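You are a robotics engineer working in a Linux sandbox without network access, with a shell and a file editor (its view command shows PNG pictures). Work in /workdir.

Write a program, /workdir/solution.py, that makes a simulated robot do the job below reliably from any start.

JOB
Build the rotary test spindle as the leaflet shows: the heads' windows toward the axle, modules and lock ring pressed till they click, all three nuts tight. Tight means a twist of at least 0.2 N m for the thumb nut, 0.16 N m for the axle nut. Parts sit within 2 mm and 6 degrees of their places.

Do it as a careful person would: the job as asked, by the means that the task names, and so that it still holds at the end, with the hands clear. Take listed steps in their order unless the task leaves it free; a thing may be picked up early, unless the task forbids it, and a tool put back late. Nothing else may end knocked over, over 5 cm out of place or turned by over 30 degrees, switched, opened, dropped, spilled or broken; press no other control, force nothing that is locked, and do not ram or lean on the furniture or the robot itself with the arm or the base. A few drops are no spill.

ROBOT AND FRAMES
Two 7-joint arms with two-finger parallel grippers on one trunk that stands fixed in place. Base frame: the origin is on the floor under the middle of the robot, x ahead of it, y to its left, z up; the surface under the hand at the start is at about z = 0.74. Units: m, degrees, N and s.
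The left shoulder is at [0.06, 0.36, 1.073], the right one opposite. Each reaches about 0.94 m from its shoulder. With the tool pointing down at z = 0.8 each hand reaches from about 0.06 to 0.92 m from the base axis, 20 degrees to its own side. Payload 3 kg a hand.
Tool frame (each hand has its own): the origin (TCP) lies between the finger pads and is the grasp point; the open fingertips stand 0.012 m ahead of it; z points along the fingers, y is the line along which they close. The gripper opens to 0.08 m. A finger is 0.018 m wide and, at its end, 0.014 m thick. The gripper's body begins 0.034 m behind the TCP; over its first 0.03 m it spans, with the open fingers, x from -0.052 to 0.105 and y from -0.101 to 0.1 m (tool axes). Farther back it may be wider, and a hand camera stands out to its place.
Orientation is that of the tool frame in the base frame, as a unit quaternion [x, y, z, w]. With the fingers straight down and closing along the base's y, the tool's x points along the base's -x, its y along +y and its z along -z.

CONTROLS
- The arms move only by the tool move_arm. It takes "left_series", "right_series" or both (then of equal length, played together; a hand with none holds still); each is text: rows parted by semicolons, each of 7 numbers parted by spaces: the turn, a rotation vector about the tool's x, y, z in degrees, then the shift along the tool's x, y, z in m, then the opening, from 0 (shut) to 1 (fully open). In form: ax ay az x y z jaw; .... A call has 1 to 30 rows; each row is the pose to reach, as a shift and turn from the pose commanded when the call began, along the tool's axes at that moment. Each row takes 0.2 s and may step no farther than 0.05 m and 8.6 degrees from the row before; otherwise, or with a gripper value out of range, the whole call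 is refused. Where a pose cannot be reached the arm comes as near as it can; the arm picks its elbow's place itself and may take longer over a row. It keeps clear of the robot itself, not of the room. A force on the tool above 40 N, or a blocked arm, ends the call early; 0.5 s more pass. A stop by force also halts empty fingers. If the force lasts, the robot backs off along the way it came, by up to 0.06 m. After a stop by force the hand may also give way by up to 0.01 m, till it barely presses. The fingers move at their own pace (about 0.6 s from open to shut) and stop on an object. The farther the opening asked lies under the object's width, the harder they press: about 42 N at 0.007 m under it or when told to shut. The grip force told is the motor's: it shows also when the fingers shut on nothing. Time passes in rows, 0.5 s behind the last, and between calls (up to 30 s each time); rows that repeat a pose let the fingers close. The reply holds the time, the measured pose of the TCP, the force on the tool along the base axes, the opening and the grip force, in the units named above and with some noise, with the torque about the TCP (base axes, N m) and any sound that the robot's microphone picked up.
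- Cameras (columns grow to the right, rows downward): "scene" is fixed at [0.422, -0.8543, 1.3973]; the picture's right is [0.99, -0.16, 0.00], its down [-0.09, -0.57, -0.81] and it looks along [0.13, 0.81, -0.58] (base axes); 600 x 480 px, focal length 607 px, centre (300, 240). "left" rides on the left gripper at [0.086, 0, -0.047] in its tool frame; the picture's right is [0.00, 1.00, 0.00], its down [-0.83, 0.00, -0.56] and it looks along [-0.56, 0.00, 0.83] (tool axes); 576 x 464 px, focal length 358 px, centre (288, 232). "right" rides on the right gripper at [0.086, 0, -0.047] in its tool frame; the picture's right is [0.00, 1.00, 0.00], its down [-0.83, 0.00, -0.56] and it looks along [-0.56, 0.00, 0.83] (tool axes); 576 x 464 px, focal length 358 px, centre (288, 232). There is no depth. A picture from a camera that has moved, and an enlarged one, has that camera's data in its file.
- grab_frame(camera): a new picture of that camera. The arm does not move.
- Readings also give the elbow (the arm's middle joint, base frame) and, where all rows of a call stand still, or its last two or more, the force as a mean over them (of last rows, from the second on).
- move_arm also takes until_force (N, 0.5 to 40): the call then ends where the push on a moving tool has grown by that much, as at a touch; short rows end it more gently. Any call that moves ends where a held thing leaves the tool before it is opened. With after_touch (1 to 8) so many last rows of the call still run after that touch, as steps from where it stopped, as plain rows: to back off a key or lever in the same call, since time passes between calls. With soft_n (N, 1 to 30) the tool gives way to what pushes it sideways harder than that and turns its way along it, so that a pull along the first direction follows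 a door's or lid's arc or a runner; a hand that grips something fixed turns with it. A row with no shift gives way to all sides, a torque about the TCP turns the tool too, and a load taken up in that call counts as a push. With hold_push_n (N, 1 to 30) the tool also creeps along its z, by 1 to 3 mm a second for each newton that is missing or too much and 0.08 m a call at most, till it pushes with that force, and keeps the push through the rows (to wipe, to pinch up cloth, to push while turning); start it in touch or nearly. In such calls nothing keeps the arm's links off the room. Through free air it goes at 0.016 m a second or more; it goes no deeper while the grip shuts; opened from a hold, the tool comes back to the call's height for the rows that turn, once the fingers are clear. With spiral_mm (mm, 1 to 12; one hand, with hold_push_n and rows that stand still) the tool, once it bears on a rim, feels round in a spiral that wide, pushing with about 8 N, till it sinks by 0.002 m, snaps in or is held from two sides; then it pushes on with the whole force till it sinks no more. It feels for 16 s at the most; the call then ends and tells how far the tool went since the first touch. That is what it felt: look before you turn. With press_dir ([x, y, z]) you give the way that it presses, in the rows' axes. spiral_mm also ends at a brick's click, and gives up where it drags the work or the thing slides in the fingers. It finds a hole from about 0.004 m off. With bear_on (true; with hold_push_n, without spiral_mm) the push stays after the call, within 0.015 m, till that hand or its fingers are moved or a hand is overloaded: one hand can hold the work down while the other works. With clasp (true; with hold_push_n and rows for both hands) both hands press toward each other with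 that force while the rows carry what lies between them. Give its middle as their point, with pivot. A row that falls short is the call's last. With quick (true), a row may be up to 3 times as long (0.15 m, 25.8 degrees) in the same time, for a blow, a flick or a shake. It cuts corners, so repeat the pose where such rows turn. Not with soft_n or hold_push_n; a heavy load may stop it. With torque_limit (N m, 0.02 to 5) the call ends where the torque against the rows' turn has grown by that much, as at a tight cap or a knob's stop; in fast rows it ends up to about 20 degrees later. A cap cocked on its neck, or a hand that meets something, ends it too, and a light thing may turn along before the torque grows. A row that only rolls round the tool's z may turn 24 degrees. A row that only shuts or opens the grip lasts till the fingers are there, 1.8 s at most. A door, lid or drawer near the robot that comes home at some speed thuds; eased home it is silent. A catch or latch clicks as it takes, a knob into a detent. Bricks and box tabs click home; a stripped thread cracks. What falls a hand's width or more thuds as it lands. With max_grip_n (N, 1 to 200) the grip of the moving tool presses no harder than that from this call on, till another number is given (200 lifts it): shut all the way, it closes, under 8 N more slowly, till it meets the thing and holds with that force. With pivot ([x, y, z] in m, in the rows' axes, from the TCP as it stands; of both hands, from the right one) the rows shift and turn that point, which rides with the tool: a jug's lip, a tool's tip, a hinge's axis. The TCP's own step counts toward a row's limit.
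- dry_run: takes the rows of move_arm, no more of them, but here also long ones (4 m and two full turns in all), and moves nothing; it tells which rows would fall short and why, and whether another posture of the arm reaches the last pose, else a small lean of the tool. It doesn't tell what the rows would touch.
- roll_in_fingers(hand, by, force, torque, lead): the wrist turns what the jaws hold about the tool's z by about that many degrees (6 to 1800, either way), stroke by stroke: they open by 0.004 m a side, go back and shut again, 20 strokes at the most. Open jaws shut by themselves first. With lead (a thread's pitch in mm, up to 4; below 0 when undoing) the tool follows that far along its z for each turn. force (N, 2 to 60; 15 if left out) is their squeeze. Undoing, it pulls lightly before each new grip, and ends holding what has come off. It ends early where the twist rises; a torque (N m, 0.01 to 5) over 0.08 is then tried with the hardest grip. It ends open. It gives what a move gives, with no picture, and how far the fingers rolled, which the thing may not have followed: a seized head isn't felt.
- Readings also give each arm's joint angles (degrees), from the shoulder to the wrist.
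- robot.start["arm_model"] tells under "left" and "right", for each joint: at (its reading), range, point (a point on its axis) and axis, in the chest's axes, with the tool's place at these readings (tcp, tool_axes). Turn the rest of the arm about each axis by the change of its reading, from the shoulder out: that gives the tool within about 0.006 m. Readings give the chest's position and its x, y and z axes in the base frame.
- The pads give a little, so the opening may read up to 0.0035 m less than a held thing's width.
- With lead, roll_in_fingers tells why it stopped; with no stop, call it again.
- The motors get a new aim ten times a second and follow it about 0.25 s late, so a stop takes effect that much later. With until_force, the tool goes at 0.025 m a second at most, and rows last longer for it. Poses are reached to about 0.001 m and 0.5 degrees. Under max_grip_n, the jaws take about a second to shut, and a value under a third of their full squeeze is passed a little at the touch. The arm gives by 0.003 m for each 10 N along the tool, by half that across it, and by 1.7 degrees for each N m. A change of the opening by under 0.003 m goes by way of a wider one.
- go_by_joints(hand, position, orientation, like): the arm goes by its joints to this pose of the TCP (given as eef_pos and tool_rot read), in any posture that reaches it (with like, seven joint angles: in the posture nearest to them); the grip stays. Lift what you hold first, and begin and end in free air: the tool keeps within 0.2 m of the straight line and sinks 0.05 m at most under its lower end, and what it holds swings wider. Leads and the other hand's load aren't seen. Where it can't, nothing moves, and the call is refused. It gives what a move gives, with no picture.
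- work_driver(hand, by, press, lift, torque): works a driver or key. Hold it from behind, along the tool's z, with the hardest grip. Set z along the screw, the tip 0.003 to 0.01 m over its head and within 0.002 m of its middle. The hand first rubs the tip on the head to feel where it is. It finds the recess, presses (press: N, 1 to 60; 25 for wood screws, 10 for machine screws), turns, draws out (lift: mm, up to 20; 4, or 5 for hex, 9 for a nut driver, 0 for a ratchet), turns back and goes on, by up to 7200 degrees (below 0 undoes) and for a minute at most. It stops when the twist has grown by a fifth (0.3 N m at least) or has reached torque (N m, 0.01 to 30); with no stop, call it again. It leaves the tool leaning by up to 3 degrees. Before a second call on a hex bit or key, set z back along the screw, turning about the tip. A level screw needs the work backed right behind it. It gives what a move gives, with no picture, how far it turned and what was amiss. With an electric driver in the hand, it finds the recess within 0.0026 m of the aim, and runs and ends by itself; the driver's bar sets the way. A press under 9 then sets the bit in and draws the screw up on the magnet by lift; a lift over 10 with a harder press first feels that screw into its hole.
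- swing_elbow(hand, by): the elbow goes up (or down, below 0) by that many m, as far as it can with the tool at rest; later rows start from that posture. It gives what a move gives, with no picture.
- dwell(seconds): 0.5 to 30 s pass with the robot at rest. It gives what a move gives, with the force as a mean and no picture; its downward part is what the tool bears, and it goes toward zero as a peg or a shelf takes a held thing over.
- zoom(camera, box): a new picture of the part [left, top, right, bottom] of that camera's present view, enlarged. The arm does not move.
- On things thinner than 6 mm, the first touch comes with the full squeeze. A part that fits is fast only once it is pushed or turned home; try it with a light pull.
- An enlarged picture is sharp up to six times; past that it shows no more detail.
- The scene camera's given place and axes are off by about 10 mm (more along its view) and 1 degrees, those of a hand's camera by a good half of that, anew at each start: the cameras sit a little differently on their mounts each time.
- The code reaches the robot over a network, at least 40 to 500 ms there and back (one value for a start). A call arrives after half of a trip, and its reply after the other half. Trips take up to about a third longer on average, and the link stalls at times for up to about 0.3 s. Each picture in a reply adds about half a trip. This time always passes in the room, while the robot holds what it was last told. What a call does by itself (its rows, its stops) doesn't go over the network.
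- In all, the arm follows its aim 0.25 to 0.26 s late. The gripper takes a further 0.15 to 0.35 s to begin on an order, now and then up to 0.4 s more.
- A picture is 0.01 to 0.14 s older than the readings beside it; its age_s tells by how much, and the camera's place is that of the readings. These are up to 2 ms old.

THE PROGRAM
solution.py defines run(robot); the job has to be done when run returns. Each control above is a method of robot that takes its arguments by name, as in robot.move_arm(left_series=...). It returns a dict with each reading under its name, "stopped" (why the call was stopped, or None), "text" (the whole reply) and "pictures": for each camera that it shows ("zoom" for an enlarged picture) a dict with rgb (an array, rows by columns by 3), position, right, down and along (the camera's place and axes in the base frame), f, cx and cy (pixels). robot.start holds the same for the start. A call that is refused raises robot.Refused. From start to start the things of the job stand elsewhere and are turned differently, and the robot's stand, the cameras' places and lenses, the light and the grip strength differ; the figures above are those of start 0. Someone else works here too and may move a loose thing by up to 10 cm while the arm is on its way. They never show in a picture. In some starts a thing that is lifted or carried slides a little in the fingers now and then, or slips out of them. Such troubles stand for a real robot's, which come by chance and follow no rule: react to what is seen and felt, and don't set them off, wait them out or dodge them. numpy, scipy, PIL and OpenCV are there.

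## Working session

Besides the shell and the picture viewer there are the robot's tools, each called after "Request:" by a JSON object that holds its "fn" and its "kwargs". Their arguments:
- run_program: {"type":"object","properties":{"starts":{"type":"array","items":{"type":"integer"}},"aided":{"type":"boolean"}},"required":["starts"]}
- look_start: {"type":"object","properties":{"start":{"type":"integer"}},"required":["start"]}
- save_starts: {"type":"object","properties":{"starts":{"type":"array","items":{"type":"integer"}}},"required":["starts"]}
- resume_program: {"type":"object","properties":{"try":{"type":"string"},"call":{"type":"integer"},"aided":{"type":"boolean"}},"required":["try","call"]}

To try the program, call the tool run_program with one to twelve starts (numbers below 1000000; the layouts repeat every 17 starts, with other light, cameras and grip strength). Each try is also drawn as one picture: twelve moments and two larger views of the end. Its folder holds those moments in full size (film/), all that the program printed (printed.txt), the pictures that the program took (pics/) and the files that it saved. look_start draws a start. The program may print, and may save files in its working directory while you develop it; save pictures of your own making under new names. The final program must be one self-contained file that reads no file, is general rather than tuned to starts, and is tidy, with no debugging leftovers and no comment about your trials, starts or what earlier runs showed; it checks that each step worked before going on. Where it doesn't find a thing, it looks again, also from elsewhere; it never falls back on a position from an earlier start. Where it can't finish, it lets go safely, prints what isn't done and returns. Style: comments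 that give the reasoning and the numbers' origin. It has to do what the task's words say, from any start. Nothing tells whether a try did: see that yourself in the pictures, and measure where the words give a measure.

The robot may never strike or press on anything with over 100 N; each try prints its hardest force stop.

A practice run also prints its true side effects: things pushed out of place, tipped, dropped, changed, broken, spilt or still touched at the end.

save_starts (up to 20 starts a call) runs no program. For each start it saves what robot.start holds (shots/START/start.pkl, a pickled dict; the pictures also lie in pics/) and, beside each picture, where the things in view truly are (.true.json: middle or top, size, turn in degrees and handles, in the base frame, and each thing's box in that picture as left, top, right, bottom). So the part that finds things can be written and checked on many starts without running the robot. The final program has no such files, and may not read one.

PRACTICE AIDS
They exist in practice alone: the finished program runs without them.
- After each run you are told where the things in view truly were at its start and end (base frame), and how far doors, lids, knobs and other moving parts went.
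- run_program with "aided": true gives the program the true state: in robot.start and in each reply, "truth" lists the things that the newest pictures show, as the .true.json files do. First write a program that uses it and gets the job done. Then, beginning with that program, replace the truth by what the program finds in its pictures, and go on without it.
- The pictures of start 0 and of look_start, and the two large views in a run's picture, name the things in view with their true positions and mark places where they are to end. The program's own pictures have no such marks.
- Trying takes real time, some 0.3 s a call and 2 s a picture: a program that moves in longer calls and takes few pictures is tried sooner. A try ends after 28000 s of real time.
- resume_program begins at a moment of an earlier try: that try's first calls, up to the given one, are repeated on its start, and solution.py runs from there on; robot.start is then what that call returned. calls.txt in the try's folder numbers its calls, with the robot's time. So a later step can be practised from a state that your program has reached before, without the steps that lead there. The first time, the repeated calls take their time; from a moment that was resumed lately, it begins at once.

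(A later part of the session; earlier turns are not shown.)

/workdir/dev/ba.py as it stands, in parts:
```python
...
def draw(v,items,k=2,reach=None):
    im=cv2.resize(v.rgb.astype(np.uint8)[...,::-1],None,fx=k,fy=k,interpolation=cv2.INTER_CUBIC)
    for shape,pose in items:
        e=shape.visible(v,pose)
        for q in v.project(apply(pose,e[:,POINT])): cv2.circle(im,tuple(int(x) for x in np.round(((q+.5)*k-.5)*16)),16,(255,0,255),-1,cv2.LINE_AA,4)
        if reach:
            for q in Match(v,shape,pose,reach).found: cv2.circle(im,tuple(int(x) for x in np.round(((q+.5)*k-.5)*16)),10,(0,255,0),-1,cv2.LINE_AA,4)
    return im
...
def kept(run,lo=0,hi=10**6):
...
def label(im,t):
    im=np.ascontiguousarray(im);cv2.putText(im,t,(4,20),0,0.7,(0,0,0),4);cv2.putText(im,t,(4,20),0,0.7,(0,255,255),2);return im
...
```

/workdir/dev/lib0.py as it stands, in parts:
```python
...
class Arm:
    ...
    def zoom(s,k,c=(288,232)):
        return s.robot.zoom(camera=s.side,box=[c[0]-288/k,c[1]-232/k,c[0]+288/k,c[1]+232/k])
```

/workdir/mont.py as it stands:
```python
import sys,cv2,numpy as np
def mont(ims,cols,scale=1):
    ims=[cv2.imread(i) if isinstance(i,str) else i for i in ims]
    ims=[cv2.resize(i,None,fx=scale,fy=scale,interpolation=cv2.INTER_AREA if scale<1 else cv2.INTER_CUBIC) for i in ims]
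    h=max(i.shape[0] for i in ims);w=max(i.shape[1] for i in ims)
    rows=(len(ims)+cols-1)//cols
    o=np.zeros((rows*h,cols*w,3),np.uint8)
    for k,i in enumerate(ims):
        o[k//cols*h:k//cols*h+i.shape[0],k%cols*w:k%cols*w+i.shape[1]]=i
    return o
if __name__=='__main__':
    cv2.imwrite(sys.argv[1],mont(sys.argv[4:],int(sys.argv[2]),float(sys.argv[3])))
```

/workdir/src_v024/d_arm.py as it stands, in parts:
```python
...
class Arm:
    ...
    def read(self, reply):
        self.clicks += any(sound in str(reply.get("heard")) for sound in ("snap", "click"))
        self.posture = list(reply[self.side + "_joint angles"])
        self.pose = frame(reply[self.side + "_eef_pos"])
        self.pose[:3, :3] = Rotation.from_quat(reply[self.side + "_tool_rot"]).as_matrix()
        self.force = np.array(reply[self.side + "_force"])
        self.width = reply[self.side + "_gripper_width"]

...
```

Request:
{"fn": "run_program", "kwargs": {"starts": [17,20,21,22,23,24,28,29,30,31,52,36]}}

```text
start 17: the program did not end by itself; ended at 538 s after 284 calls; force stops 0; side effects: spin module is still touched; picture: runs/024_start17/film.png
truly, at the start (base frame, m): head bracket middle [0.412, 0.232, 0.747], turned 21.0 degrees; read head middle [0.662, 0.191, 0.749], turned -97.0 degrees; ball bearing middle [0.516, -0.366, 0.744], turned -91.0 degrees; head bracket middle [0.681, 0.15, 0.751], turned 7.0 degrees; read head middle [0.794, -0.125, 0.745], turned 145.0 degrees; ball bearing middle [0.545, 0.034, 0.744], turned -45.0 degrees; bubble level middle [0.707, 0.206, 0.75], turned -179.0 degrees; bearing spacer middle [0.689, -0.244, 0.75], turned 21.0 degrees; spindle hub middle [0.617, -0.283, 0.761], turned -90.0 degrees;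 code disc middle [0.705, -0.36, 0.75], turned -90.0 degrees; thumb nut middle [0.792, 0.083, 0.747], turned 0.0 degrees; interface module middle [0.596, 0.253, 0.76], turned -63.0 degrees; thumb nut middle [0.837, 0.354, 0.747], turned 75.0 degrees; interface module middle [0.837, 0.279, 0.756], turned -4.0 degrees; lock ring middle [0.827, -0.289, 0.745], turned 12.0 degrees; axle nut middle [0.454, -0.225, 0.749], turned -35.0 degrees
truly, at the end (base frame, m): head bracket middle [0.66, 0.04, 0.763], turned 90.0 degrees; read head middle [0.66, 0.025, 0.773], turned 90.0 degrees; ball bearing middle [0.516, -0.366, 0.744], turned -91.0 degrees; head bracket middle [0.66, -0.08, 0.763], turned -90.0 degrees; read head middle [0.66, -0.065, 0.773], turned -90.0 degrees; ball bearing middle [0.545, 0.034, 0.744], turned -45.0 degrees; bubble level middle [0.612, -0.087, 0.762], turned 101.0 degrees; bearing spacer middle [0.689, -0.244, 0.75], turned 21.0 degrees; spindle hub middle [0.617, -0.283, 0.761], turned -90.0 degrees; code disc middle [0.705, -0.36, 0.75], turned -90.0 degrees; thumb nut middle [0.66, -0.1, 0.775], turned 51.0 degrees; interface module middle [0.596, 0.253, 0.77], turned -63.0 degrees; thumb nut middle [0.66, 0.06, 0.775], turned 169.0 degrees; interface module middle [0.837, 0.279, 0.756], turned -4.0 degrees; lock ring middle [0.827, -0.289, 0.745], turned 12.0 degrees; axle nut middle [0.454, -0.225, 0.749], turned -35.0 degrees

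start 20: the program did not end by itself; ended at 184 s after 90 calls; force stops 0; side effects: spin nut is still touched; picture: runs/024_start20/film.png
truly, at the start (base frame, m): head bracket middle [0.434, 0.433, 0.747], turned 91.0 degrees; read head middle [0.615, 0.382, 0.749], turned 149.0 degrees; ball bearing middle [0.446, -0.203, 0.744], turned -179.0 degrees; head bracket middle [0.418, 0.203, 0.747], turned -91.0 degrees; read head middle [0.788, -0.064, 0.745], turned -156.0 degrees; ball bearing middle [0.492, -0.14, 0.744], turned -44.0 degrees; bubble level middle [0.494, 0.158, 0.746], turned -133.0 degrees; bearing spacer middle [0.758, -0.138, 0.75], turned -143.0 degrees; spindle hub middle [0.915, -0.258, 0.757], turned 110.0 degrees; code disc middle [0.648, -0.263, 0.75], turned 108.0 degrees; thumb nut middle [0.507, -0.006, 0.747], turned 8.0 degrees; interface module middle [0.731, 0.2, 0.76], turned 169.0 degrees; thumb nut middle [0.665, 0.307, 0.751], turned 63.0 degrees; interface module middle [0.802, 0.492, 0.756], turned 167.0 degrees; lock ring middle [0.43, -0.293, 0.745], turned -147.0 degrees; axle nut middle [0.442, -0.021, 0.749], turned 170.0 degrees
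truly, at the end (base frame, m): head bracket middle [0.66, 0.09, 0.763], turned 90.0 degrees; read head middle [0.615, 0.382, 0.749], turned 149.0 degrees; ball bearing middle [0.446, -0.203, 0.744], turned -179.0 degrees; head bracket middle [0.66, -0.03, 0.763], turned -90.0 degrees; read head middle [0.788, -0.064, 0.745], turned -156.0 degrees; ball bearing middle [0.492, -0.14, 0.744], turned -44.0 degrees; bubble level middle [0.494, 0.158, 0.746], turned -133.0 degrees; bearing spacer middle [0.758, -0.138, 0.75], turned -143.0 degrees; spindle hub middle [0.915, -0.258, 0.757], turned 110.0 degrees; code disc middle [0.648, -0.263, 0.75], turned 108.0 degrees; thumb nut middle [0.506, -0.007, 0.747], turned 8.0 degrees; interface module middle [0.731, 0.2, 0.76], turned 169.0 degrees; thumb nut middle [0.665, 0.307, 0.751], turned 63.0 degrees; interface module middle [0.802, 0.492, 0.756], turned 167.0 degrees; lock ring middle [0.43, -0.293, 0.745], turned -147.0 degrees; axle nut middle [0.442, -0.021, 0.749], turned 170.0 degrees

start 21: the program did not end by itself; ended at 175 s after 84 calls; force stops 0; side effects: none; picture: runs/024_start21/film.png
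truly, at the start (base frame, m): head bracket middle [0.454, -0.011, 0.747], turned -156.0 degrees; read head middle [0.684, 0.145, 0.749], turned 144.0 degrees; ball bearing middle [0.5, -0.141, 0.744], turned 112.0 degrees; head bracket middle [0.44, 0.133, 0.747], turned -97.0 degrees; read head middle [0.816, 0.04, 0.745], turned 94.0 degrees; ball bearing middle [0.825, -0.434, 0.744], turned -5.0 degrees; bubble level middle [0.51, -0.081, 0.746], turned -27.0 degrees; bearing spacer middle [0.67, -0.343, 0.75], turned -174.0 degrees; spindle hub middle [0.471, -0.235, 0.757], turned 23.0 degrees; code disc middle [0.705, -0.46, 0.75], turned -90.0 degrees; thumb nut middle [0.882, 0.272, 0.747], turned 106.0 degrees; interface module middle [0.685, 0.246, 0.76], turned -151.0 degrees; thumb nut middle [0.539, -0.015, 0.747], turned -118.0 degrees; interface module middle [0.817, 0.214, 0.756], turned 152.0 degrees; lock ring middle [0.456, -0.351, 0.745], turned -64.0 degrees; axle nut middle [0.447, -0.494, 0.749], turned -76.0 degrees
truly, at the end (base frame, m): head bracket middle [0.66, -0.06, 0.763], turned 90.0 degrees; read head middle [0.684, 0.145, 0.749], turned 144.0 degrees; ball bearing middle [0.5, -0.141, 0.744], turned 112.0 degrees; head bracket middle [0.66, -0.181, 0.763], turned -90.0 degrees; read head middle [0.816, 0.04, 0.745], turned 94.0 degrees; ball bearing middle [0.825, -0.434, 0.744], turned -5.0 degrees; bubble level middle [0.51, -0.081, 0.746], turned -27.0 degrees; bearing spacer middle [0.67, -0.343, 0.75], turned -174.0 degrees; spindle hub middle [0.471, -0.235, 0.757], turned 23.0 degrees; code disc middle [0.705, -0.46, 0.75], turned -90.0 degrees; interface module middle [0.685, 0.246, 0.76], turned -151.0 degrees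; thumb nut middle [0.539, -0.015, 0.747], turned -118.0 degrees; interface module middle [0.817, 0.214, 0.756], turned 152.0 degrees; lock ring middle [0.456, -0.351, 0.745], turned -64.0 degrees; axle nut middle [0.447, -0.494, 0.749], turned -76.0 degrees; spindle base middle [0.66, -0.12, 0.778], turned -90.0 degrees

start 22: the program did not end by itself; ended at 193 s after 108 calls; force stops 0; side effects: none; picture: runs/024_start22/film.png
truly, at the start (base frame, m): head bracket middle [0.82, 0.43, 0.747], turned 143.0 degrees; read head middle [0.58, 0.464, 0.745], turned -129.0 degrees; ball bearing middle [0.714, -0.106, 0.744], turned 86.0 degrees; head bracket middle [0.658, 0.349, 0.751], turned -58.0 degrees; read head middle [0.802, 0.362, 0.745], turned 35.0 degrees; ball bearing middle [0.597, 0.164, 0.744], turned 45.0 degrees; bubble level middle [0.376, 0.249, 0.746], turned 73.0 degrees; bearing spacer middle [0.715, 0.004, 0.746], turned -24.0 degrees; spindle hub middle [0.444, -0.074, 0.757], turned 96.0 degrees; code disc middle [0.666, -0.349, 0.75], turned -94.0 degrees; thumb nut middle [0.892, 0.26, 0.747], turned 33.0 degrees; interface module middle [0.811, 0.291, 0.756], turned -134.0 degrees; thumb nut middle [0.511, 0.431, 0.749], turned 35.0 degrees; interface module middle [0.566, 0.307, 0.76], turned -119.0 degrees; lock ring middle [0.387, -0.161, 0.745], turned -154.0 degrees; axle nut middle [0.561, -0.279, 0.753], turned 175.0 degrees
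truly, at the end (base frame, m): head bracket middle [0.61, 0.091, 0.763], turned 91.0 degrees; read head middle [0.58, 0.464, 0.745], turned -129.0 degrees; ball bearing middle [0.714, -0.106, 0.744], turned 86.0 degrees; head bracket middle [0.61, -0.03, 0.763], turned -90.0 degrees; read head middle [0.802, 0.362, 0.745], turned 35.0 degrees; ball bearing middle [0.597, 0.164, 0.744], turned 45.0 degrees; bubble level middle [0.376, 0.249, 0.746], turned 73.0 degrees; bearing spacer middle [0.715, 0.004, 0.746], turned -24.0 degrees; spindle hub middle [0.444, -0.074, 0.757], turned 96.0 degrees; code disc middle [0.666, -0.349, 0.75], turned -94.0 degrees; interface module middle [0.811, 0.291, 0.756], turned -134.0 degrees; thumb nut middle [0.511, 0.431, 0.749], turned 35.0 degrees; interface module middle [0.566, 0.307, 0.76], turned -119.0 degrees; lock ring middle [0.387, -0.161, 0.745], turned -154.0 degrees; axle nut middle [0.561, -0.279, 0.753], turned 175.0 degrees; spindle base middle [0.61, 0.03, 0.778], turned -90.0 degrees
Trying again, as the thumb nut is not where it was.

start 23: the program ran to its end; ended at 1520 s after 521 calls; force stops 0; side effects: none; picture: runs/024_start23/film.png
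truly, at the start (base frame, m): head bracket middle [0.557, 0.078, 0.751], turned -25.0 degrees; read head middle [0.763, 0.125, 0.745], turned -107.0 degrees; ball bearing middle [0.473, -0.097, 0.744], turned -69.0 degrees; head bracket middle [0.576, 0.267, 0.747], turned 54.0 degrees; read head middle [0.555, 0.009, 0.749], turned -136.0 degrees; ball bearing middle [0.586, -0.418, 0.748], turned -164.0 degrees; bubble level middle [0.624, 0.064, 0.75], turned 114.0 degrees; bearing spacer middle [0.734, -0.207, 0.746], turned 124.0 degrees; spindle hub middle [0.374, -0.193, 0.757], turned 92.0 degrees; code disc middle [0.655, -0.51, 0.75], turned -90.0 degrees; thumb nut middle [0.669, 0.161, 0.751], turned 15.0 degrees; interface module middle [0.444, 0.073, 0.756], turned -42.0 degrees; thumb nut middle [0.396, 0.098, 0.747], turned 59.0 degrees; interface module middle [0.549, 0.33, 0.756], turned -67.0 degrees; lock ring middle [0.389, -0.386, 0.745], turned 37.0 degrees; axle nut middle [0.807, -0.484, 0.749], turned -7.0 degrees
truly, at the end (base frame, m): head bracket middle [0.61, -0.109, 0.763], turned 90.0 degrees; read head middle [0.763, 0.125, 0.745], turned -107.0 degrees; ball bearing middle [0.473, -0.097, 0.744], turned -69.0 degrees; head bracket middle [0.452, 0.038, 0.752], turned 63.0 degrees; read head middle [0.555, 0.009, 0.749], turned -136.0 degrees; ball bearing middle [0.586, -0.418, 0.748], turned -164.0 degrees; bubble level middle [0.624, 0.064, 0.75], turned 114.0 degrees; bearing spacer middle [0.734, -0.207, 0.746], turned 124.0 degrees; spindle hub middle [0.374, -0.193, 0.757], turned 92.0 degrees; code disc middle [0.655, -0.51, 0.75], turned -90.0 degrees; thumb nut middle [0.669, 0.161, 0.751], turned 15.0 degrees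; interface module middle [0.443, 0.074, 0.756], turned -43.0 degrees; thumb nut middle [0.396, 0.098, 0.747], turned 59.0 degrees; interface module middle [0.549, 0.33, 0.756], turned -67.0 degrees; lock ring middle [0.389, -0.386, 0.745], turned 37.0 degrees; axle nut middle [0.807, -0.484, 0.749], turned -7.0 degrees
Trying again, as stopped in row 7 (left hand): the held thing left the tool; the commanded pose is now the measured one.
Trying again, as stopped in row 24 (right hand): the held thing left the tool; the commanded pose is now the measured one.
Trying again, as stopped in row 11 (left hand): the held thing left the tool; the commanded pose is now the measured one.
Trying again, as no head bracket was found.
Trying again, as no head bracket was found.
Trying again, as no head bracket was found.
Trying again, as no head bracket was found.
Trying again, as no head bracket was found.
Trying again, as no head bracket was found.
Trying again, as no head bracket was found.
Trying again, as no head bracket was found.
Stopped, as no head bracket was found.
Not fitted: head bracket, thumb nut, thumb nut, read head, read head, bubble level, interface module, interface module, ball bearing, bearing spacer, ball bearing, spindle hub, code disc, lock ring, axle nut.

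start 24: the program did not end by itself; ended at 196 s after 92 calls; force stops 0; side effects: spin bracket is still touched; picture: runs/024_start24/film.png
truly, at the start (base frame, m): head bracket middle [0.759, 0.208, 0.747], turned 76.0 degrees; read head middle [0.713, 0.156, 0.749], turned -155.0 degrees; ball bearing middle [0.732, -0.012, 0.744], turned -94.0 degrees; head bracket middle [0.685, 0.47, 0.747], turned -109.0 degrees; read head middle [0.459, 0.318, 0.745], turned -90.0 degrees; ball bearing middle [0.699, -0.231, 0.744], turned -6.0 degrees; bubble level middle [0.473, 0.166, 0.746], turned 130.0 degrees; bearing spacer middle [0.536, -0.154, 0.746], turned 146.0 degrees; spindle hub middle [0.456, -0.093, 0.757], turned -78.0 degrees; code disc middle [0.562, -0.352, 0.75], turned -86.0 degrees; thumb nut middle [0.55, 0.19, 0.751], turned -69.0 degrees; interface module middle [0.796, 0.366, 0.756], turned -22.0 degrees; thumb nut middle [0.4, 0.293, 0.747], turned -63.0 degrees; interface module middle [0.697, 0.373, 0.76], turned -177.0 degrees; lock ring middle [0.501, -0.463, 0.745], turned -165.0 degrees; axle nut middle [0.708, -0.286, 0.749], turned 83.0 degrees
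truly, at the end (base frame, m): head bracket middle [0.61, -0.081, 0.787], turned -90.0 degrees; read head middle [0.713, 0.156, 0.749], turned -155.0 degrees; ball bearing middle [0.732, -0.012, 0.744], turned -94.0 degrees; read head middle [0.459, 0.318, 0.745], turned -90.0 degrees; ball bearing middle [0.699, -0.231, 0.744], turned -6.0 degrees; bubble level middle [0.473, 0.166, 0.746], turned 130.0 degrees; bearing spacer middle [0.536, -0.154, 0.746], turned 146.0 degrees; spindle hub middle [0.456, -0.093, 0.757], turned -78.0 degrees; code disc middle [0.562, -0.352, 0.75], turned -86.0 degrees; thumb nut middle [0.55, 0.19, 0.751], turned -69.0 degrees; interface module middle [0.796, 0.366, 0.756], turned -22.0 degrees; thumb nut middle [0.4, 0.293, 0.747], turned -63.0 degrees; interface module middle [0.697, 0.373, 0.76], turned -177.0 degrees; lock ring middle [0.501, -0.463, 0.745], turned -165.0 degrees; axle nut middle [0.708, -0.286, 0.749], turned 83.0 degrees; spindle base middle [0.61, -0.02, 0.778], turned -90.0 degrees

start 28: the program did not end by itself; ended at 696 s after 359 calls; force stops 0; side effects: none; picture: runs/024_start28/film.png
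truly, at the start (base frame, m): head bracket middle [0.827, 0.201, 0.747], turned 108.0 degrees; read head middle [0.709, 0.146, 0.749], turned -110.0 degrees; ball bearing middle [0.732, -0.094, 0.744], turned -58.0 degrees; head bracket middle [0.6, 0.264, 0.751], turned -151.0 degrees; read head middle [0.722, -0.024, 0.745], turned -22.0 degrees; ball bearing middle [0.439, -0.052, 0.744], turned -61.0 degrees; bubble level middle [0.47, 0.169, 0.746], turned -158.0 degrees; bearing spacer middle [0.545, -0.518, 0.75], turned 127.0 degrees; spindle hub middle [0.35, -0.348, 0.757], turned -98.0 degrees; code disc middle [0.658, -0.46, 0.75], turned -90.0 degrees; thumb nut middle [0.715, 0.099, 0.751], turned 63.0 degrees; interface module middle [0.635, 0.177, 0.76], turned -1.0 degrees; thumb nut middle [0.656, 0.079, 0.751], turned 144.0 degrees; interface module middle [0.863, 0.07, 0.756], turned 127.0 degrees; lock ring middle [0.559, -0.419, 0.749], turned -81.0 degrees; axle nut middle [0.447, -0.186, 0.749], turned -138.0 degrees
truly, at the end (base frame, m): head bracket middle [0.607, -0.178, 0.763], turned -90.0 degrees; read head middle [0.607, -0.163, 0.773], turned -90.0 degrees; ball bearing middle [0.732, -0.094, 0.744], turned -58.0 degrees; head bracket middle [0.608, -0.058, 0.763], turned 90.0 degrees; read head middle [0.608, -0.073, 0.773], turned 90.0 degrees; ball bearing middle [0.439, -0.052, 0.744], turned -61.0 degrees; bubble level middle [0.559, -0.184, 0.762], turned 141.0 degrees; bearing spacer middle [0.545, -0.518, 0.75], turned 127.0 degrees; spindle hub middle [0.35, -0.348, 0.757], turned -98.0 degrees; code disc middle [0.658, -0.46, 0.75], turned -90.0 degrees; thumb nut middle [0.608, -0.198, 0.775], turned 149.0 degrees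; interface module middle [0.658, -0.052, 0.772], turned -90.0 degrees; thumb nut middle [0.608, -0.038, 0.775], turned -114.0 degrees; interface module middle [0.658, -0.184, 0.772], turned 90.0 degrees; lock ring middle [0.559, -0.419, 0.749], turned -81.0 degrees; axle nut middle [0.447, -0.186, 0.749], turned -138.0 degrees

start 29: the program did not end by itself; ended at 466 s after 243 calls; force stops 0; side effects: spin head is still touched; picture: runs/024_start29/film.png
truly, at the start (base frame, m): head bracket middle [0.611, 0.221, 0.751], turned 51.0 degrees; read head middle [0.858, 0.19, 0.745], turned -143.0 degrees; ball bearing middle [0.782, -0.193, 0.744], turned -175.0 degrees; head bracket middle [0.73, 0.237, 0.751], turned 12.0 degrees; read head middle [0.581, 0.059, 0.749], turned 73.0 degrees; ball bearing middle [0.813, -0.413, 0.744], turned 48.0 degrees; bubble level middle [0.751, 0.29, 0.75], turned 75.0 degrees; bearing spacer middle [0.521, -0.179, 0.746], turned -143.0 degrees; spindle hub middle [0.606, -0.409, 0.761], turned -24.0 degrees; code disc middle [0.705, -0.46, 0.75], turned -90.0 degrees; thumb nut middle [0.625, 0.086, 0.751], turned 78.0 degrees; interface module middle [0.792, 0.119, 0.756], turned -125.0 degrees; thumb nut middle [0.679, 0.071, 0.751], turned 149.0 degrees; interface module middle [0.404, 0.184, 0.756], turned 6.0 degrees; lock ring middle [0.641, -0.299, 0.749], turned -9.0 degrees; axle nut middle [0.798, -0.306, 0.749], turned -89.0 degrees
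truly, at the end (base frame, m): head bracket middle [0.659, -0.06, 0.763], turned 90.0 degrees; read head middle [0.496, 0.179, 0.745], turned -150.0 degrees; ball bearing middle [0.782, -0.193, 0.744], turned -175.0 degrees; head bracket middle [0.659, -0.181, 0.763], turned -90.0 degrees; read head middle [0.659, -0.075, 0.773], turned 90.0 degrees; ball bearing middle [0.813, -0.413, 0.744], turned 48.0 degrees; bubble level middle [0.751, 0.29, 0.75], turned 75.0 degrees; bearing spacer middle [0.521, -0.179, 0.746], turned -143.0 degrees; spindle hub middle [0.606, -0.409, 0.761], turned -24.0 degrees; code disc middle [0.705, -0.46, 0.75], turned -90.0 degrees; thumb nut middle [0.659, -0.041, 0.775], turned 180.0 degrees; interface module middle [0.792, 0.119, 0.756], turned -125.0 degrees; thumb nut middle [0.659, -0.201, 0.775], turned -118.0 degrees; lock ring middle [0.641, -0.299, 0.749], turned -9.0 degrees; axle nut middle [0.798, -0.306, 0.749], turned -89.0 degrees; kitting tray middle [0.67, 0.171, 0.744], turned -92.0 degrees

start 30: the program did not end by itself; ended at 436 s after 172 calls; force stops 0; side effects: none; picture: runs/024_start30/film.png
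truly, at the start (base frame, m): head bracket middle [0.696, 0.225, 0.751], turned -64.0 degrees; read head middle [0.548, -0.022, 0.745], turned 22.0 degrees; ball bearing middle [0.772, -0.554, 0.744], turned 17.0 degrees; head bracket middle [0.591, 0.083, 0.751], turned 100.0 degrees; read head middle [0.534, -0.094, 0.745], turned -177.0 degrees; ball bearing middle [0.635, -0.374, 0.748], turned -26.0 degrees; bubble level middle [0.613, 0.143, 0.75], turned -166.0 degrees; bearing spacer middle [0.763, -0.192, 0.746], turned -69.0 degrees; spindle hub middle [0.485, -0.036, 0.757], turned -41.0 degrees; code disc middle [0.733, -0.415, 0.75], turned -81.0 degrees; thumb nut middle [0.755, 0.328, 0.748], turned 158.0 degrees; interface module middle [0.823, 0.121, 0.756], turned -105.0 degrees; thumb nut middle [0.872, 0.089, 0.747], turned 87.0 degrees; interface module middle [0.765, -0.049, 0.756], turned 103.0 degrees; lock ring middle [0.504, -0.361, 0.745], turned 6.0 degrees; axle nut middle [0.84, -0.538, 0.749], turned -161.0 degrees
truly, at the end (base frame, m): head bracket middle [0.47, 0.119, 0.747], turned -90.0 degrees; read head middle [0.548, -0.022, 0.745], turned 22.0 degrees; ball bearing middle [0.772, -0.554, 0.744], turned 17.0 degrees; head bracket middle [0.66, -0.059, 0.763], turned 90.0 degrees; read head middle [0.534, -0.094, 0.745], turned -177.0 degrees; ball bearing middle [0.635, -0.374, 0.748], turned -26.0 degrees; bubble level middle [0.613, 0.143, 0.75], turned -166.0 degrees; bearing spacer middle [0.763, -0.192, 0.746], turned -69.0 degrees; spindle hub middle [0.485, -0.036, 0.757], turned -41.0 degrees; code disc middle [0.733, -0.415, 0.75], turned -81.0 degrees; thumb nut middle [0.755, 0.328, 0.748], turned 158.0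 degrees; interface module middle [0.823, 0.121, 0.756], turned -105.0 degrees; thumb nut middle [0.872, 0.089, 0.747], turned 87.0 degrees; interface module middle [0.765, -0.049, 0.756], turned 103.0 degrees; lock ring middle [0.504, -0.361, 0.745], turned 6.0 degrees; axle nut middle [0.84, -0.538, 0.749], turned -161.0 degrees
Trying again, as stopped in row 9 (left hand): the held thing left the tool; the commanded pose is now the measured one.
Trying again, as the head bracket is not where it was.
Trying again, as the head bracket is not where it was.

start 31: the program ran to its end; ended at 1056 s after 572 calls; force stops 0; side effects: none; picture: runs/024_start31/film.png
truly, at the start (base frame, m): head bracket middle [0.403, 0.051, 0.747], turned -26.0 degrees; read head middle [0.499, -0.038, 0.745], turned 41.0 degrees; ball bearing middle [0.349, -0.242, 0.744], turned 49.0 degrees; head bracket middle [0.57, 0.386, 0.747], turned -79.0 degrees; read head middle [0.548, 0.319, 0.749], turned 118.0 degrees; ball bearing middle [0.758, -0.379, 0.744], turned -104.0 degrees; bubble level middle [0.816, 0.133, 0.746], turned 122.0 degrees; bearing spacer middle [0.426, 0.0, 0.746], turned 124.0 degrees; spindle hub middle [0.653, -0.528, 0.757], turned 24.0 degrees; code disc middle [0.616, -0.372, 0.75], turned -22.0 degrees; thumb nut middle [0.462, 0.292, 0.747], turned -1.0 degrees; interface module middle [0.576, 0.209, 0.76], turned -72.0 degrees; thumb nut middle [0.752, 0.199, 0.747], turned 27.0 degrees; interface module middle [0.475, 0.101, 0.756], turned -21.0 degrees; lock ring middle [0.413, -0.301, 0.745], turned -166.0 degrees; axle nut middle [0.718, -0.178, 0.749], turned 148.0 degrees
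truly, at the end (base frame, m): head bracket middle [0.608, -0.009, 0.763], turned 91.0 degrees; read head middle [0.608, -0.024, 0.773], turned 92.0 degrees; head bracket middle [0.609, -0.13, 0.763], turned -89.0 degrees; bubble level middle [0.561, -0.136, 0.762], turned 112.0 degrees; spindle hub middle [0.608, -0.07, 0.793], turned 61.0 degrees; code disc middle [0.608, -0.07, 0.786], turned 2.0 degrees; thumb nut middle [0.608, 0.01, 0.775], turned 89.0 degrees; interface module middle [0.658, -0.003, 0.772], turned -89.0 degrees; thumb nut middle [0.609, -0.149, 0.775], turned 62.0 degrees; interface module middle [0.659, -0.135, 0.772], turned -89.0 degrees; lock ring middle [0.608, -0.07, 0.798], turned -148.0 degrees; axle nut middle [0.608, -0.07, 0.816], turned -25.0 degrees; kitting tray middle [0.625, -0.355, 0.744], turned -90.0 degrees; kitting tray middle [0.625, 0.215, 0.744], turned -90.0 degrees
The spindle is built.

start 52: the program did not end by itself; ended at 252 s after 109 calls; force stops 0; side effects: spin nut is still touched; picture: runs/024_start52/film.png
truly, at the start (base frame, m): head bracket middle [0.463, 0.154, 0.747], turned 172.0 degrees; read head middle [0.458, 0.222, 0.745], turned 29.0 degrees; ball bearing middle [0.657, -0.205, 0.748], turned 83.0 degrees; head bracket middle [0.807, 0.36, 0.747], turned 155.0 degrees; read head middle [0.766, 0.008, 0.745], turned 159.0 degrees; ball bearing middle [0.455, -0.014, 0.744], turned 72.0 degrees; bubble level middle [0.566, 0.18, 0.75], turned -171.0 degrees; bearing spacer middle [0.543, -0.107, 0.746], turned -78.0 degrees; spindle hub middle [0.456, 0.065, 0.757], turned 135.0 degrees; code disc middle [0.602, -0.367, 0.75], turned -114.0 degrees;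 thumb nut middle [0.59, 0.351, 0.751], turned 18.0 degrees; interface module middle [0.65, 0.242, 0.76], turned 16.0 degrees; thumb nut middle [0.752, 0.112, 0.747], turned -60.0 degrees; interface module middle [0.368, 0.111, 0.756], turned -159.0 degrees; lock ring middle [0.532, -0.273, 0.749], turned -155.0 degrees; axle nut middle [0.622, -0.273, 0.753], turned 138.0 degrees
truly, at the end (base frame, m): head bracket middle [0.61, 0.091, 0.763], turned 90.0 degrees; read head middle [0.458, 0.222, 0.745], turned 29.0 degrees; ball bearing middle [0.657, -0.205, 0.748], turned 83.0 degrees; head bracket middle [0.61, -0.031, 0.763], turned -90.0 degrees; read head middle [0.766, 0.008, 0.745], turned 159.0 degrees; ball bearing middle [0.455, -0.014, 0.744], turned 72.0 degrees; bubble level middle [0.566, 0.18, 0.75], turned -171.0 degrees; bearing spacer middle [0.543, -0.107, 0.746], turned -78.0 degrees; spindle hub middle [0.456, 0.065, 0.757], turned 135.0 degrees; code disc middle [0.602, -0.367, 0.75], turned -114.0 degrees; thumb nut middle [0.609, 0.109, 0.789], turned 132.0 degrees; interface module middle [0.65, 0.242, 0.76], turned 16.0 degrees; thumb nut middle [0.752, 0.112, 0.747], turned -60.0 degrees; interface module middle [0.368, 0.111, 0.756], turned -159.0 degrees; lock ring middle [0.532, -0.273, 0.749], turned -155.0 degrees; axle nut middle [0.622, -0.273, 0.753], turned 138.0 degrees

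start 36: the program did not end by itself; ended at 196 s after 90 calls; force stops 0; side effects: none; picture: runs/024_start36/film.png
truly, at the start (base frame, m): head bracket middle [0.461, 0.268, 0.747], turned 114.0 degrees; read head middle [0.895, 0.379, 0.745], turned 70.0 degrees; ball bearing middle [0.802, -0.141, 0.744], turned 119.0 degrees; head bracket middle [0.722, 0.426, 0.747], turned 27.0 degrees; read head middle [0.509, 0.394, 0.745], turned 115.0 degrees; ball bearing middle [0.462, -0.36, 0.744], turned -50.0 degrees; bubble level middle [0.68, 0.367, 0.75], turned -144.0 degrees; bearing spacer middle [0.78, 0.059, 0.746], turned -115.0 degrees; spindle hub middle [0.551, -0.182, 0.757], turned 155.0 degrees; code disc middle [0.736, -0.376, 0.75], turned -91.0 degrees; thumb nut middle [0.702, 0.278, 0.751], turned -121.0 degrees; interface module middle [0.628, 0.312, 0.76], turned 137.0 degrees; thumb nut middle [0.613, 0.15, 0.751], turned -90.0 degrees; interface module middle [0.728, 0.11, 0.756], turned 48.0 degrees; lock ring middle [0.718, -0.247, 0.749], turned -64.0 degrees; axle nut middle [0.791, -0.025, 0.749], turned -174.0 degrees
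truly, at the end (base frame, m): head bracket middle [0.66, 0.041, 0.763], turned 90.0 degrees; read head middle [0.895, 0.379, 0.745], turned 70.0 degrees; ball bearing middle [0.802, -0.141, 0.744], turned 119.0 degrees; head bracket middle [0.66, -0.08, 0.763], turned -90.0 degrees; read head middle [0.509, 0.394, 0.745], turned 115.0 degrees; ball bearing middle [0.462, -0.36, 0.744], turned -50.0 degrees; bubble level middle [0.68, 0.367, 0.75], turned -144.0 degrees; spindle hub middle [0.551, -0.182, 0.757], turned 155.0 degrees; code disc middle [0.736, -0.376, 0.75], turned -91.0 degrees; thumb nut middle [0.702, 0.278, 0.751], turned -121.0 degrees; interface module middle [0.628, 0.312, 0.76], turned 137.0 degrees; lock ring middle [0.718, -0.247, 0.749], turned -64.0 degrees; axle nut middle [0.791, -0.025, 0.749], turned -174.0 degrees; kitting tray middle [0.675, 0.265, 0.744], turned -90.0 degrees; spindle base middle [0.66, -0.02, 0.778], turned -90.0 degrees; leaflet middle [0.945, -0.047, 0.873], turned -92.0 degrees
```

```bash
cd /workdir; for d in runs/024_*; do echo "== $d $(ls $d | tr '\n' ' ')"; tail -3 $d/printed.txt | cut -c1-200; stat -c '%y' $d/log.txt $d/calls.txt 2>/dev/null; tail -1 $d/log.txt 2>/dev/null| cut -c1-150; done; free -m; cat /sys/fs/cgroup/memory.max /sys/fs/cgroup/memory.events /sys/fs/cgroup/memory.peak 2>/dev/null; df -h /workdir /tmp; dmesg 2>/dev/null | tail
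```

```text
== runs/024_start17 calls.txt film film.png log.txt pics printed.txt solution.py 
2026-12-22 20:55:11.531468768 +0000
1970-01-01 00:00:00.000000000 +0000
284 move_arm left=4:-0 -0 0 0.001 -0.002 -10 0 until_force=5 -> t=537.6 p=[595.9,253.0,781.3] yaw=-62.4 z=[-0.1,-0.2] F=[0.2,0.3,-0.3] T=[0.03,0.0,-0.
== runs/024_start20 calls.txt film film.png log.txt pics printed.txt solution.py 
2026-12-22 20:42:11.195040411 +0000
1970-01-01 00:00:00.000000000 +0000
89 move_arm left=1:0 0 0 0 0 0 0 -> t=184.0 p=[506.1,-7.1,757.5] yaw=-81.1 z=[-0.1,0.1] F=[-0.5,-0.1,0.5] T=[0.0,-0.01,0.01] w=23.8 g=36.0 q=[40,36,0,
== runs/024_start21 calls.txt film film.png log.txt pics printed.txt solution.py 
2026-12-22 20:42:53.543437641 +0000
1970-01-01 00:00:00.000000000 +0000
   # seen thumb nut 0.94 [-0.35  0.33 -0.  ] [538.81 -14.4  740.  ] 8.76
== runs/024_start22 calls.txt film film.png log.txt pics printed.txt solution.py 
Trying again, as the thumb nut is not where it was.
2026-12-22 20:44:48.656110816 +0000
1970-01-01 00:00:00.000000000 +0000
107 move_arm right=7:-0.00116 0.01057 0.00846 -132.9 130 -48.66 1 -> t=193.2 p=[538.9,-19.2,1050.9] yaw=0.1 z=[-11.8,-0.0] F=[0.1,0.0,0.5] T=[-0.01,-0
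== runs/024_start23 calls.txt cp.pkl film film.png kept.pkl log.txt pics printed.txt solution.py 
Trying again, as no head bracket was found.
Stopped, as no head bracket was found.
Not fitted: head bracket, thumb nut, thumb nut, read head, read head, bubble level, interface module, interface module, ball bearing, bearing spacer, ball bearing, spindle hub, code disc, lock ring, a
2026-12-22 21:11:30.827510074 +0000
1970-01-01 00:00:00.000000000 +0000
   # real time 2079 cpu 421
== runs/024_start24 calls.txt film film.png log.txt pics printed.txt solution.py 
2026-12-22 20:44:20.336520040 +0000
1970-01-01 00:00:00.000000000 +0000
92 move_arm right=7:0.0141 0.005366 0.1877 -0.033 0.025 31.95 0 until_force=3.0 -> t=195.7 p=[610.4,-94.5,796.5] yaw=90.0 z=[0.1,0.4] F=[1.3,-0.1,0.0]
== runs/024_start28 calls.txt film film.png log.txt pics printed.txt solution.py 
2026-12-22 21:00:49.375483018 +0000
1970-01-01 00:00:00.000000000 +0000
   # built [-0.11  0.04 -0.4 ] 0.96
== runs/024_start29 calls.txt film film.png log.txt pics printed.txt solution.py 
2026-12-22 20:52:25.110043787 +0000
1970-01-01 00:00:00.000000000 +0000
242 move_arm left=18:1.966 -0.02839 7.197 195.8 -294 -87.54 0 -> t=460.6 p=[493.8,181.6,800.2] yaw=-59.8 z=[7.4,-12.7] F=[0.3,0.2,-0.4] T=[0.01,-0.01,
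== runs/024_start30 calls.txt film film.png log.txt pics printed.txt solution.py 
Trying again, as stopped in row 9 (left hand): the held thing left the tool; the commanded pose is now the measured one.
Trying again, as the head bracket is not where it was.
Trying again, as the head bracket is not where it was.
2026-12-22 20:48:35.775452076 +0000
1970-01-01 00:00:00.000000000 +0000
   # TROUBLE the head bracket is not where it was
== runs/024_start31 calls.txt cp.pkl film film.png kept.pkl log.txt pics printed.txt solution.py 
The spindle is built.
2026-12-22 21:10:46.539508206 +0000
1970-01-01 00:00:00.000000000 +0000
   # real time 1995 cpu 91
== runs/024_start36 calls.txt film film.png log.txt pics printed.txt solution.py 
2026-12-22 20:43:17.595438656 +0000
1970-01-01 00:00:00.000000000 +0000
89 go_by_joints hand=left position=[0.4, 0.46, 1.03] like=[-53.5, -16.2, 1.0, 148.1, 0.4, 48.1, -52.8] orientation=[0.0, 0.995, 0.0, -0.105] -> t=192.
== runs/024_start52 calls.txt film film.png log.txt pics printed.txt solution.py 
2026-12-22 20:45:49.692858572 +0000
1970-01-01 00:00:00.000000000 +0000
109 move_arm left=7:0.003837 0.002209 0.09685 0.509 0.224 31.93 0 until_force=3.0 -> t=252.3 p=[609.4,109.0,800.1] yaw=65.7 z=[-0.0,-0.2] F=[-0.3,-0.5
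               total        used        free      shared  buff/cache   available
Mem:            3984         278        3765          13         128        3706
Swap:              0           0           0
Filesystem      Size  Used Avail Use% Mounted on
/dev/vda        252G  9.6G   72G  12% /
/dev/vda        252G  9.6G   72G  12% /
```

```bash
cd /workdir && grep -n '#' runs/024_start30/log.txt | cut -c1-170 | tail -32; sed -n '/^6[2-9] /p;/^7[0-3] /p' runs/024_start30/log.txt | cut -c1-220; ls runs/024_start30/pics | tail -40 | tr '\n' ' '; cat dev/ba.py dev/t26.py
```

```text
66:   # landed [ 0.28 -0.62  6.99] [ 0.8  0.4 -0.1]
68:   # rubbed 0.60 [ 0.08 -0.22 -0.01] [ 1.8 -0.8  4.1]
70:   # pressed [ 0.08 -0.12 -0.01] [ 1.  -0.6  5.5]
76:   # plate [ 0.21 -0.15] [ 659.79 -119.65] -0.04 0.99
77:   # built [-0.2  -0.08 -0.14] 0.81
78:   # ===== head bracket checkpoint 62
81:   # seen head bracket 1.00 [-0.36 -0.06  0.  ] [695.49 224.84 744.2 ] -64.35
84:   # seen head bracket 0.99 [ 0.23 -0.31  0.  ] [695.72 224.53 744.2 ] -64.30
88:   # held [14.5   0.18 12.29] 0.82 width 23.70 left lean 15.00
91:   # TROUBLE stopped in row 9 (left hand): the held thing left the tool; the commanded pose is now the measured one
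117:   # plate [-0.11 -0.19] [ 659.68 -119.84] 0.03 1.00
118:   # missing []
126:   # recognised head bracket [749.33 126.3  753.73] 3.75 -95.06 0.90
127:   # ===== head bracket checkpoint 103
130:   # seen head bracket 1.00 [0.09 0.07 0.  ] [749.51 126.83 746.55] -95.20
133:   # seen head bracket 1.00 [0.13 0.27 0.  ] [749.63 127.1  746.55] -95.09
137:   # STAGE [0.47 0.12 0.74] 3.73 0
144:   # ===== head bracket checkpoint 116
148:   # seen head bracket 0.94 [0.77 1.07 0.  ] [470.77 121.07 740.2 ] -90.16
151:   # seen head bracket 0.57 [-0.21  2.2   0.  ] [470.56 123.27 740.2 ] -89.84
152:   # TROUBLE the head bracket is not where it was
178:   # plate [0.19 0.02] [ 659.88 -119.82] 0.02 1.00
179:   # missing []
187:   # recognised head bracket [470.82 120.5  749.98] 4.15 -90.38 0.75
188:   # ===== head bracket checkpoint 153
191:   # seen head bracket 0.97 [-0.03  0.11 -0.  ] [471.01 121.08 742.8 ] -90.56
194:   # seen head bracket 0.98 [ 0.09  0.35 -0.  ] [471.1  121.43 742.8 ] -90.57
198:   # STAGE [0.47 0.12 0.74] 3.79 0
205:   # ===== head bracket checkpoint 166
209:   # seen head bracket 0.94 [-0.37 -0.66  0.  ] [469.63 119.34 740.2 ] -90.07
212:   # seen head bracket 0.59 [0.69 1.54 0.  ] [470.32 120.88 740.2 ] -91.24
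213:   # TROUBLE the head bracket is not where it was
62 grab_frame camera=left ->   
63 move_arm left=8:-3.324 -14.56 -25.82 260.3 41.67 -10.18 0.675 -> t=160.1 p=[700.2,214.2,833.4] yaw=-64.0 z=[6.4,-13.2] F=[0.1,0.6,-0.6] T=[0.01,0.01,0.0] w=54.4 g=0.1 q=[5,35,7,109,17,28,-68]  
64 grab_frame camera=left ->   
65 move_arm left=5:0.09719 -0.01178 0.3801 13.08 -0.402 48.39 0.425 -> t=162.7 p=[699.8,214.3,782.1] yaw=-64.5 z=[6.3,-13.2] F=[-0.2,1.0,-0.5] T=[0.02,0.0,0.01] w=34.3 g=0.0 q=[5,41,8,108,18,24,-70]  
66 zoom camera=left box=[96.115, 126.33, 470.742, 428.113] ->   
67 move_arm left=12:-0.01866 -0.004884 -0.04248 5.559 0.125 22.09 0.425 until_force=4 -> t=166.5 p=[700.3,214.6,759.8] yaw=-64.5 z=[6.4,-13.3] F=[-0.4,0.6,-0.4] T=[0.05,-0.01,-0.04] w=34.3 g=0.1 q=[4,44,8,106,18,22,-70] 
68 move_arm left=1:0 0 0 0 0 0 0 -> t=168.0 p=[700.3,214.6,759.8] yaw=-64.5 z=[6.3,-13.2] F=[-0.1,0.2,-0.8] T=[-0.01,0.0,0.02] w=23.7 g=39.9 q=[4,44,8,106,18,22,-70]  
69 zoom camera=left box=[84.064, 146.744, 477.899, 464.0] ->   
70 move_arm left=4:0 -0 0 -2.587 0 -9.66 0 until_force=5 -> t=170.2 p=[700.4,214.7,769.0] yaw=-64.5 z=[6.4,-13.3] F=[-0.8,0.0,-1.1] T=[-0.01,0.0,0.02] w=23.7 g=39.6 q=[4,43,8,107,17,23,-70]  
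71 move_arm left=22:6.646 0.1921 24.86 -351.2 -212.7 33.21 0 -> t=173.0 p=[693.0,115.2,850.4] yaw=-70.6 z=[4.7,-13.9] F=[-0.3,-0.9,-0.2] T=[0.1,-0.02,0.08] w=0.1 g=28.5 q=[13,36,8,104,14,32,-64] STOP stopped in row 9 (le
72 move_arm left=3:0 0 0 0 0 0 0 -> t=174.5 p=[693.8,118.4,850.5] yaw=-70.3 z=[4.7,-13.9] F=[-1.0,0.7,0.5] T=[-0.03,0.0,0.04] w=0.1 g=29.2 q=[12,36,8,105,14,32,-64]  
73 move_arm left=1:0 0 0 0.106 -0.107 -0.183 0 -> t=175.6 p=[693.8,118.4,850.5] yaw=-70.3 z=[4.7,-13.9] F=[0.5,0.0,0.6] T=[-0.02,-0.01,0.03] w=0.1 g=29.0 q=[12,36,8,105,14,32,-64]  
132_zoom.json 132_zoom.png 145_right.json 145_right.png 148_zoom.json 148_zoom.png 154_left.json 154_left.png 156_left.json 156_left.png 159_left.json 159_left.png 161_left.json 161_left.png 163_left.json 163_left.png 166_right.json 166_right.png 168_right.json 168_right.png 171_right.json 171_right.png 173_right.json 173_right.png 175_right.json 175_right.png 179_zoom.json 179_zoom.png 181_zoom.json 181_zoom.png 183_zoom.json 183_zoom.png 186_left.json 186_left.png 188_zoom.json 188_zoom.png 201_right.json 201_right.png 203_zoom.json 203_zoom.png import pickle,sys,glob,json,time
for f in sorted(glob.glob('/workdir/src/[a-z]_*.py')): exec(open(f).read())
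QUIET=False
def note(*a):
    if not QUIET: print('#',*a)
def keep(*a): pass
from scipy.optimize import least_squares
sys.path.insert(0,'/workdir')
from mont import mont
np.set_printoptions(precision=3,suppress=True,linewidth=170)
def rect(v,F,x0,x1,y0,y1,res):
    X,Y=np.meshgrid(np.arange(x0,x1,res),np.arange(y0,y1,res),indexing='ij')
    q=v.project(apply(F,np.stack([X,Y,0*X],-1)*MM)).astype(np.float32)
    return np.clip(cv2.remap(v.rgb,q[...,0],q[...,1],cv2.INTER_CUBIC),0,255).astype(np.uint8)[...,::-1].copy()
def draw(v,items,k=2,reach=None):
    im=cv2.resize(v.rgb.astype(np.uint8)[...,::-1],None,fx=k,fy=k,interpolation=cv2.INTER_CUBIC)
    for shape,pose in items:
        e=shape.visible(v,pose)
        for q in v.project(apply(pose,e[:,POINT])): cv2.circle(im,tuple(int(x) for x in np.round(((q+.5)*k-.5)*16)),16,(255,0,255),-1,cv2.LINE_AA,4)
        if reach:
            for q in Match(v,shape,pose,reach).found: cv2.circle(im,tuple(int(x) for x in np.round(((q+.5)*k-.5)*16)),10,(0,255,0),-1,cv2.LINE_AA,4)
    return im
def grid(im,x0,y0,res,step=5):
    im=im.copy();h,w=im.shape[:2]
    for x in np.arange(np.ceil(x0/step)*step,x0+h*res,step):
        r=int(round((x-x0)/res));cv2.putText(im,'%g'%x,(2,r+4),0,0.4,(0,255,255))
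        for y in np.arange(np.ceil(y0/step)*step,y0+w*res,step):
            c=int(round((y-y0)/res));cv2.drawMarker(im,(c,r),(0,255,255),0,4)
    for y in np.arange(np.ceil(y0/step)*step,y0+w*res,step): cv2.putText(im,'%g'%y,(int((y-y0)/res)-8,10),0,0.4,(0,255,255))
    return im
def mnt(d,t):
    m=CAMERA@frame(turn=t);m[:3,3]+=np.array(d)*MM;return m
M1={'right':mnt([0.891,4.294,3.789],[-0.419,0.133,0.083]),'left':mnt([5.086,1.953,-2.412],[-0.168,-0.557,-0.533])}
K={k.name:k for k in KINDS}
def kept(run,lo=0,hi=10**6):
    o=[]
    for n,tag,d,name,pose in pickle.load(open(f'/workdir/runs/{run}/kept.pkl','rb')):
        if not lo<=n<=hi: continue
        v=View.__new__(View);v.__dict__.update(d);v.rgb=v.rgb.astype(np.float32);v.smooth=cv2.GaussianBlur(v.rgb,(0,0),0.7);h=[]
        for pd,q in d['hiding']:
            p=Prism.__new__(Prism);p.__dict__=pd;h.append((p,q))
        v.hiding=h;v.explained=np.zeros(v.rgb.shape[:2],np.uint8);o.append((n,tag,v,K.get(name),pose))
    return o
def label(im,t):
    im=np.ascontiguousarray(im);cv2.putText(im,t,(4,20),0,0.7,(0,0,0),4);cv2.putText(im,t,(4,20),0,0.7,(0,255,255),2);return im
def state(run,n=None):
    import io
    cp=pickle.load(open(f'/workdir/runs/{run}/cp.pkl','rb'))
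    class U(pickle.Unpickler):
        def persistent_load(s,i): return None if i=='robot' else STEPS[int(i[1:])] if i[0]=='S' else globals()[i[1:]] if i[0]=='C' else K[i[1:]]
    d=U(io.BytesIO(cp[max(k for k in cp if n is None or k<=n)])).load();b=d['place'].bench
    if isinstance(b.built,list): b.built=dict(zip(STEPS,b.built))
    return d
Prism.sheet=False
def unraw(e):
    d=e[2];v=View.__new__(View);v.__dict__.update(d);v.rgb=v.rgb.astype(np.float32);v.smooth=cv2.GaussianBlur(v.rgb,(0,0),0.7);h=[]
    for pd,q in d['hiding']:
        p=Prism.__new__(Prism);p.__dict__=pd;h.append((p,q))
    v.hiding=h;v.explained=np.zeros(v.rgb.shape[:2],np.uint8);return v
exec(open('/workdir/dev/ba.py').read())
ims=[]
for a in sys.argv[3:]:
    run,ns=a.split(':')
    for n in ns.split(','):
        n,_,back=n.partition('-')
        k=kept('0%s_start%s'%tuple(run.split('_')),int(n)-8,int(n))[-1-int(back or 0)];ims.append(label(draw(k[2],[],1),f'{run} {k[0]}'))
cv2.imwrite('/workdir/v/a.jpg',mont(ims,int(sys.argv[1]),float(sys.argv[2])))
```

```bash
cd /workdir && cat > /tmp/a.py <<'E'
exec(open('/workdir/dev/ba.py').read())
import os
fs=sorted(glob.glob('runs/024_start30/pics/*zoom.png'))
print([os.path.basename(f)[:3] for f in fs])
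ims=[label(cv2.imread(f),os.path.basename(f)[:3]) for f in fs[-10:] if os.path.basename(f)[:3] not in ('132','188','203','148')]
for k in kept('024_start23',205,213):
    if k[1]=='close': ims.append(label(draw(k[2],[],1),f'23 {k[0]}'))
cv2.imwrite('v/a.jpg',mont(ims,3,0.8))
E
python3 /tmp/a.py; grep -n 'zoom\|recog' runs/024_start23/log.txt | cut -c1-60 | sed -n 18,32p
```

```text
['059', '063', '067', '083', '087', '122', '124', '127', '132', '148', '179', '181', '183', '188', '203']
256:209 zoom camera=left box=[114.509, 82.413, 468.647, 367.
258:211 zoom camera=left box=[117.258, 86.304, 472.641, 372.
260:213 zoom camera=left box=[116.13, 83.903, 472.187, 370.7
261:   # recognised head bracket [451.66  38.16 751.61] 88.2
263:215 zoom camera=left box=[115.824, 85.801, 469.09, 370.3
265:217 zoom camera=left box=[114.028, 84.898, 470.013, 371.
267:219 zoom camera=left box=[115.338, 84.599, 471.327, 371.
268:   # recognised head bracket [477.69 173.46 736.75] 176.
270:221 zoom camera=left box=[116.79, 83.686, 472.0, 369.828
272:223 zoom camera=left box=[115.803, 82.357, 471.607, 368.
274:225 zoom camera=left box=[117.077, 85.911, 470.269, 370.
275:   # recognised head bracket [539.21  55.4  816.6 ] 111.
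303:249 zoom camera=right box=[119.336, 95.672, 465.338, 374
305:251 zoom camera=right box=[118.112, 94.417, 464.229, 373
307:253 zoom camera=right box=[117.733, 95.611, 462.332, 373
```

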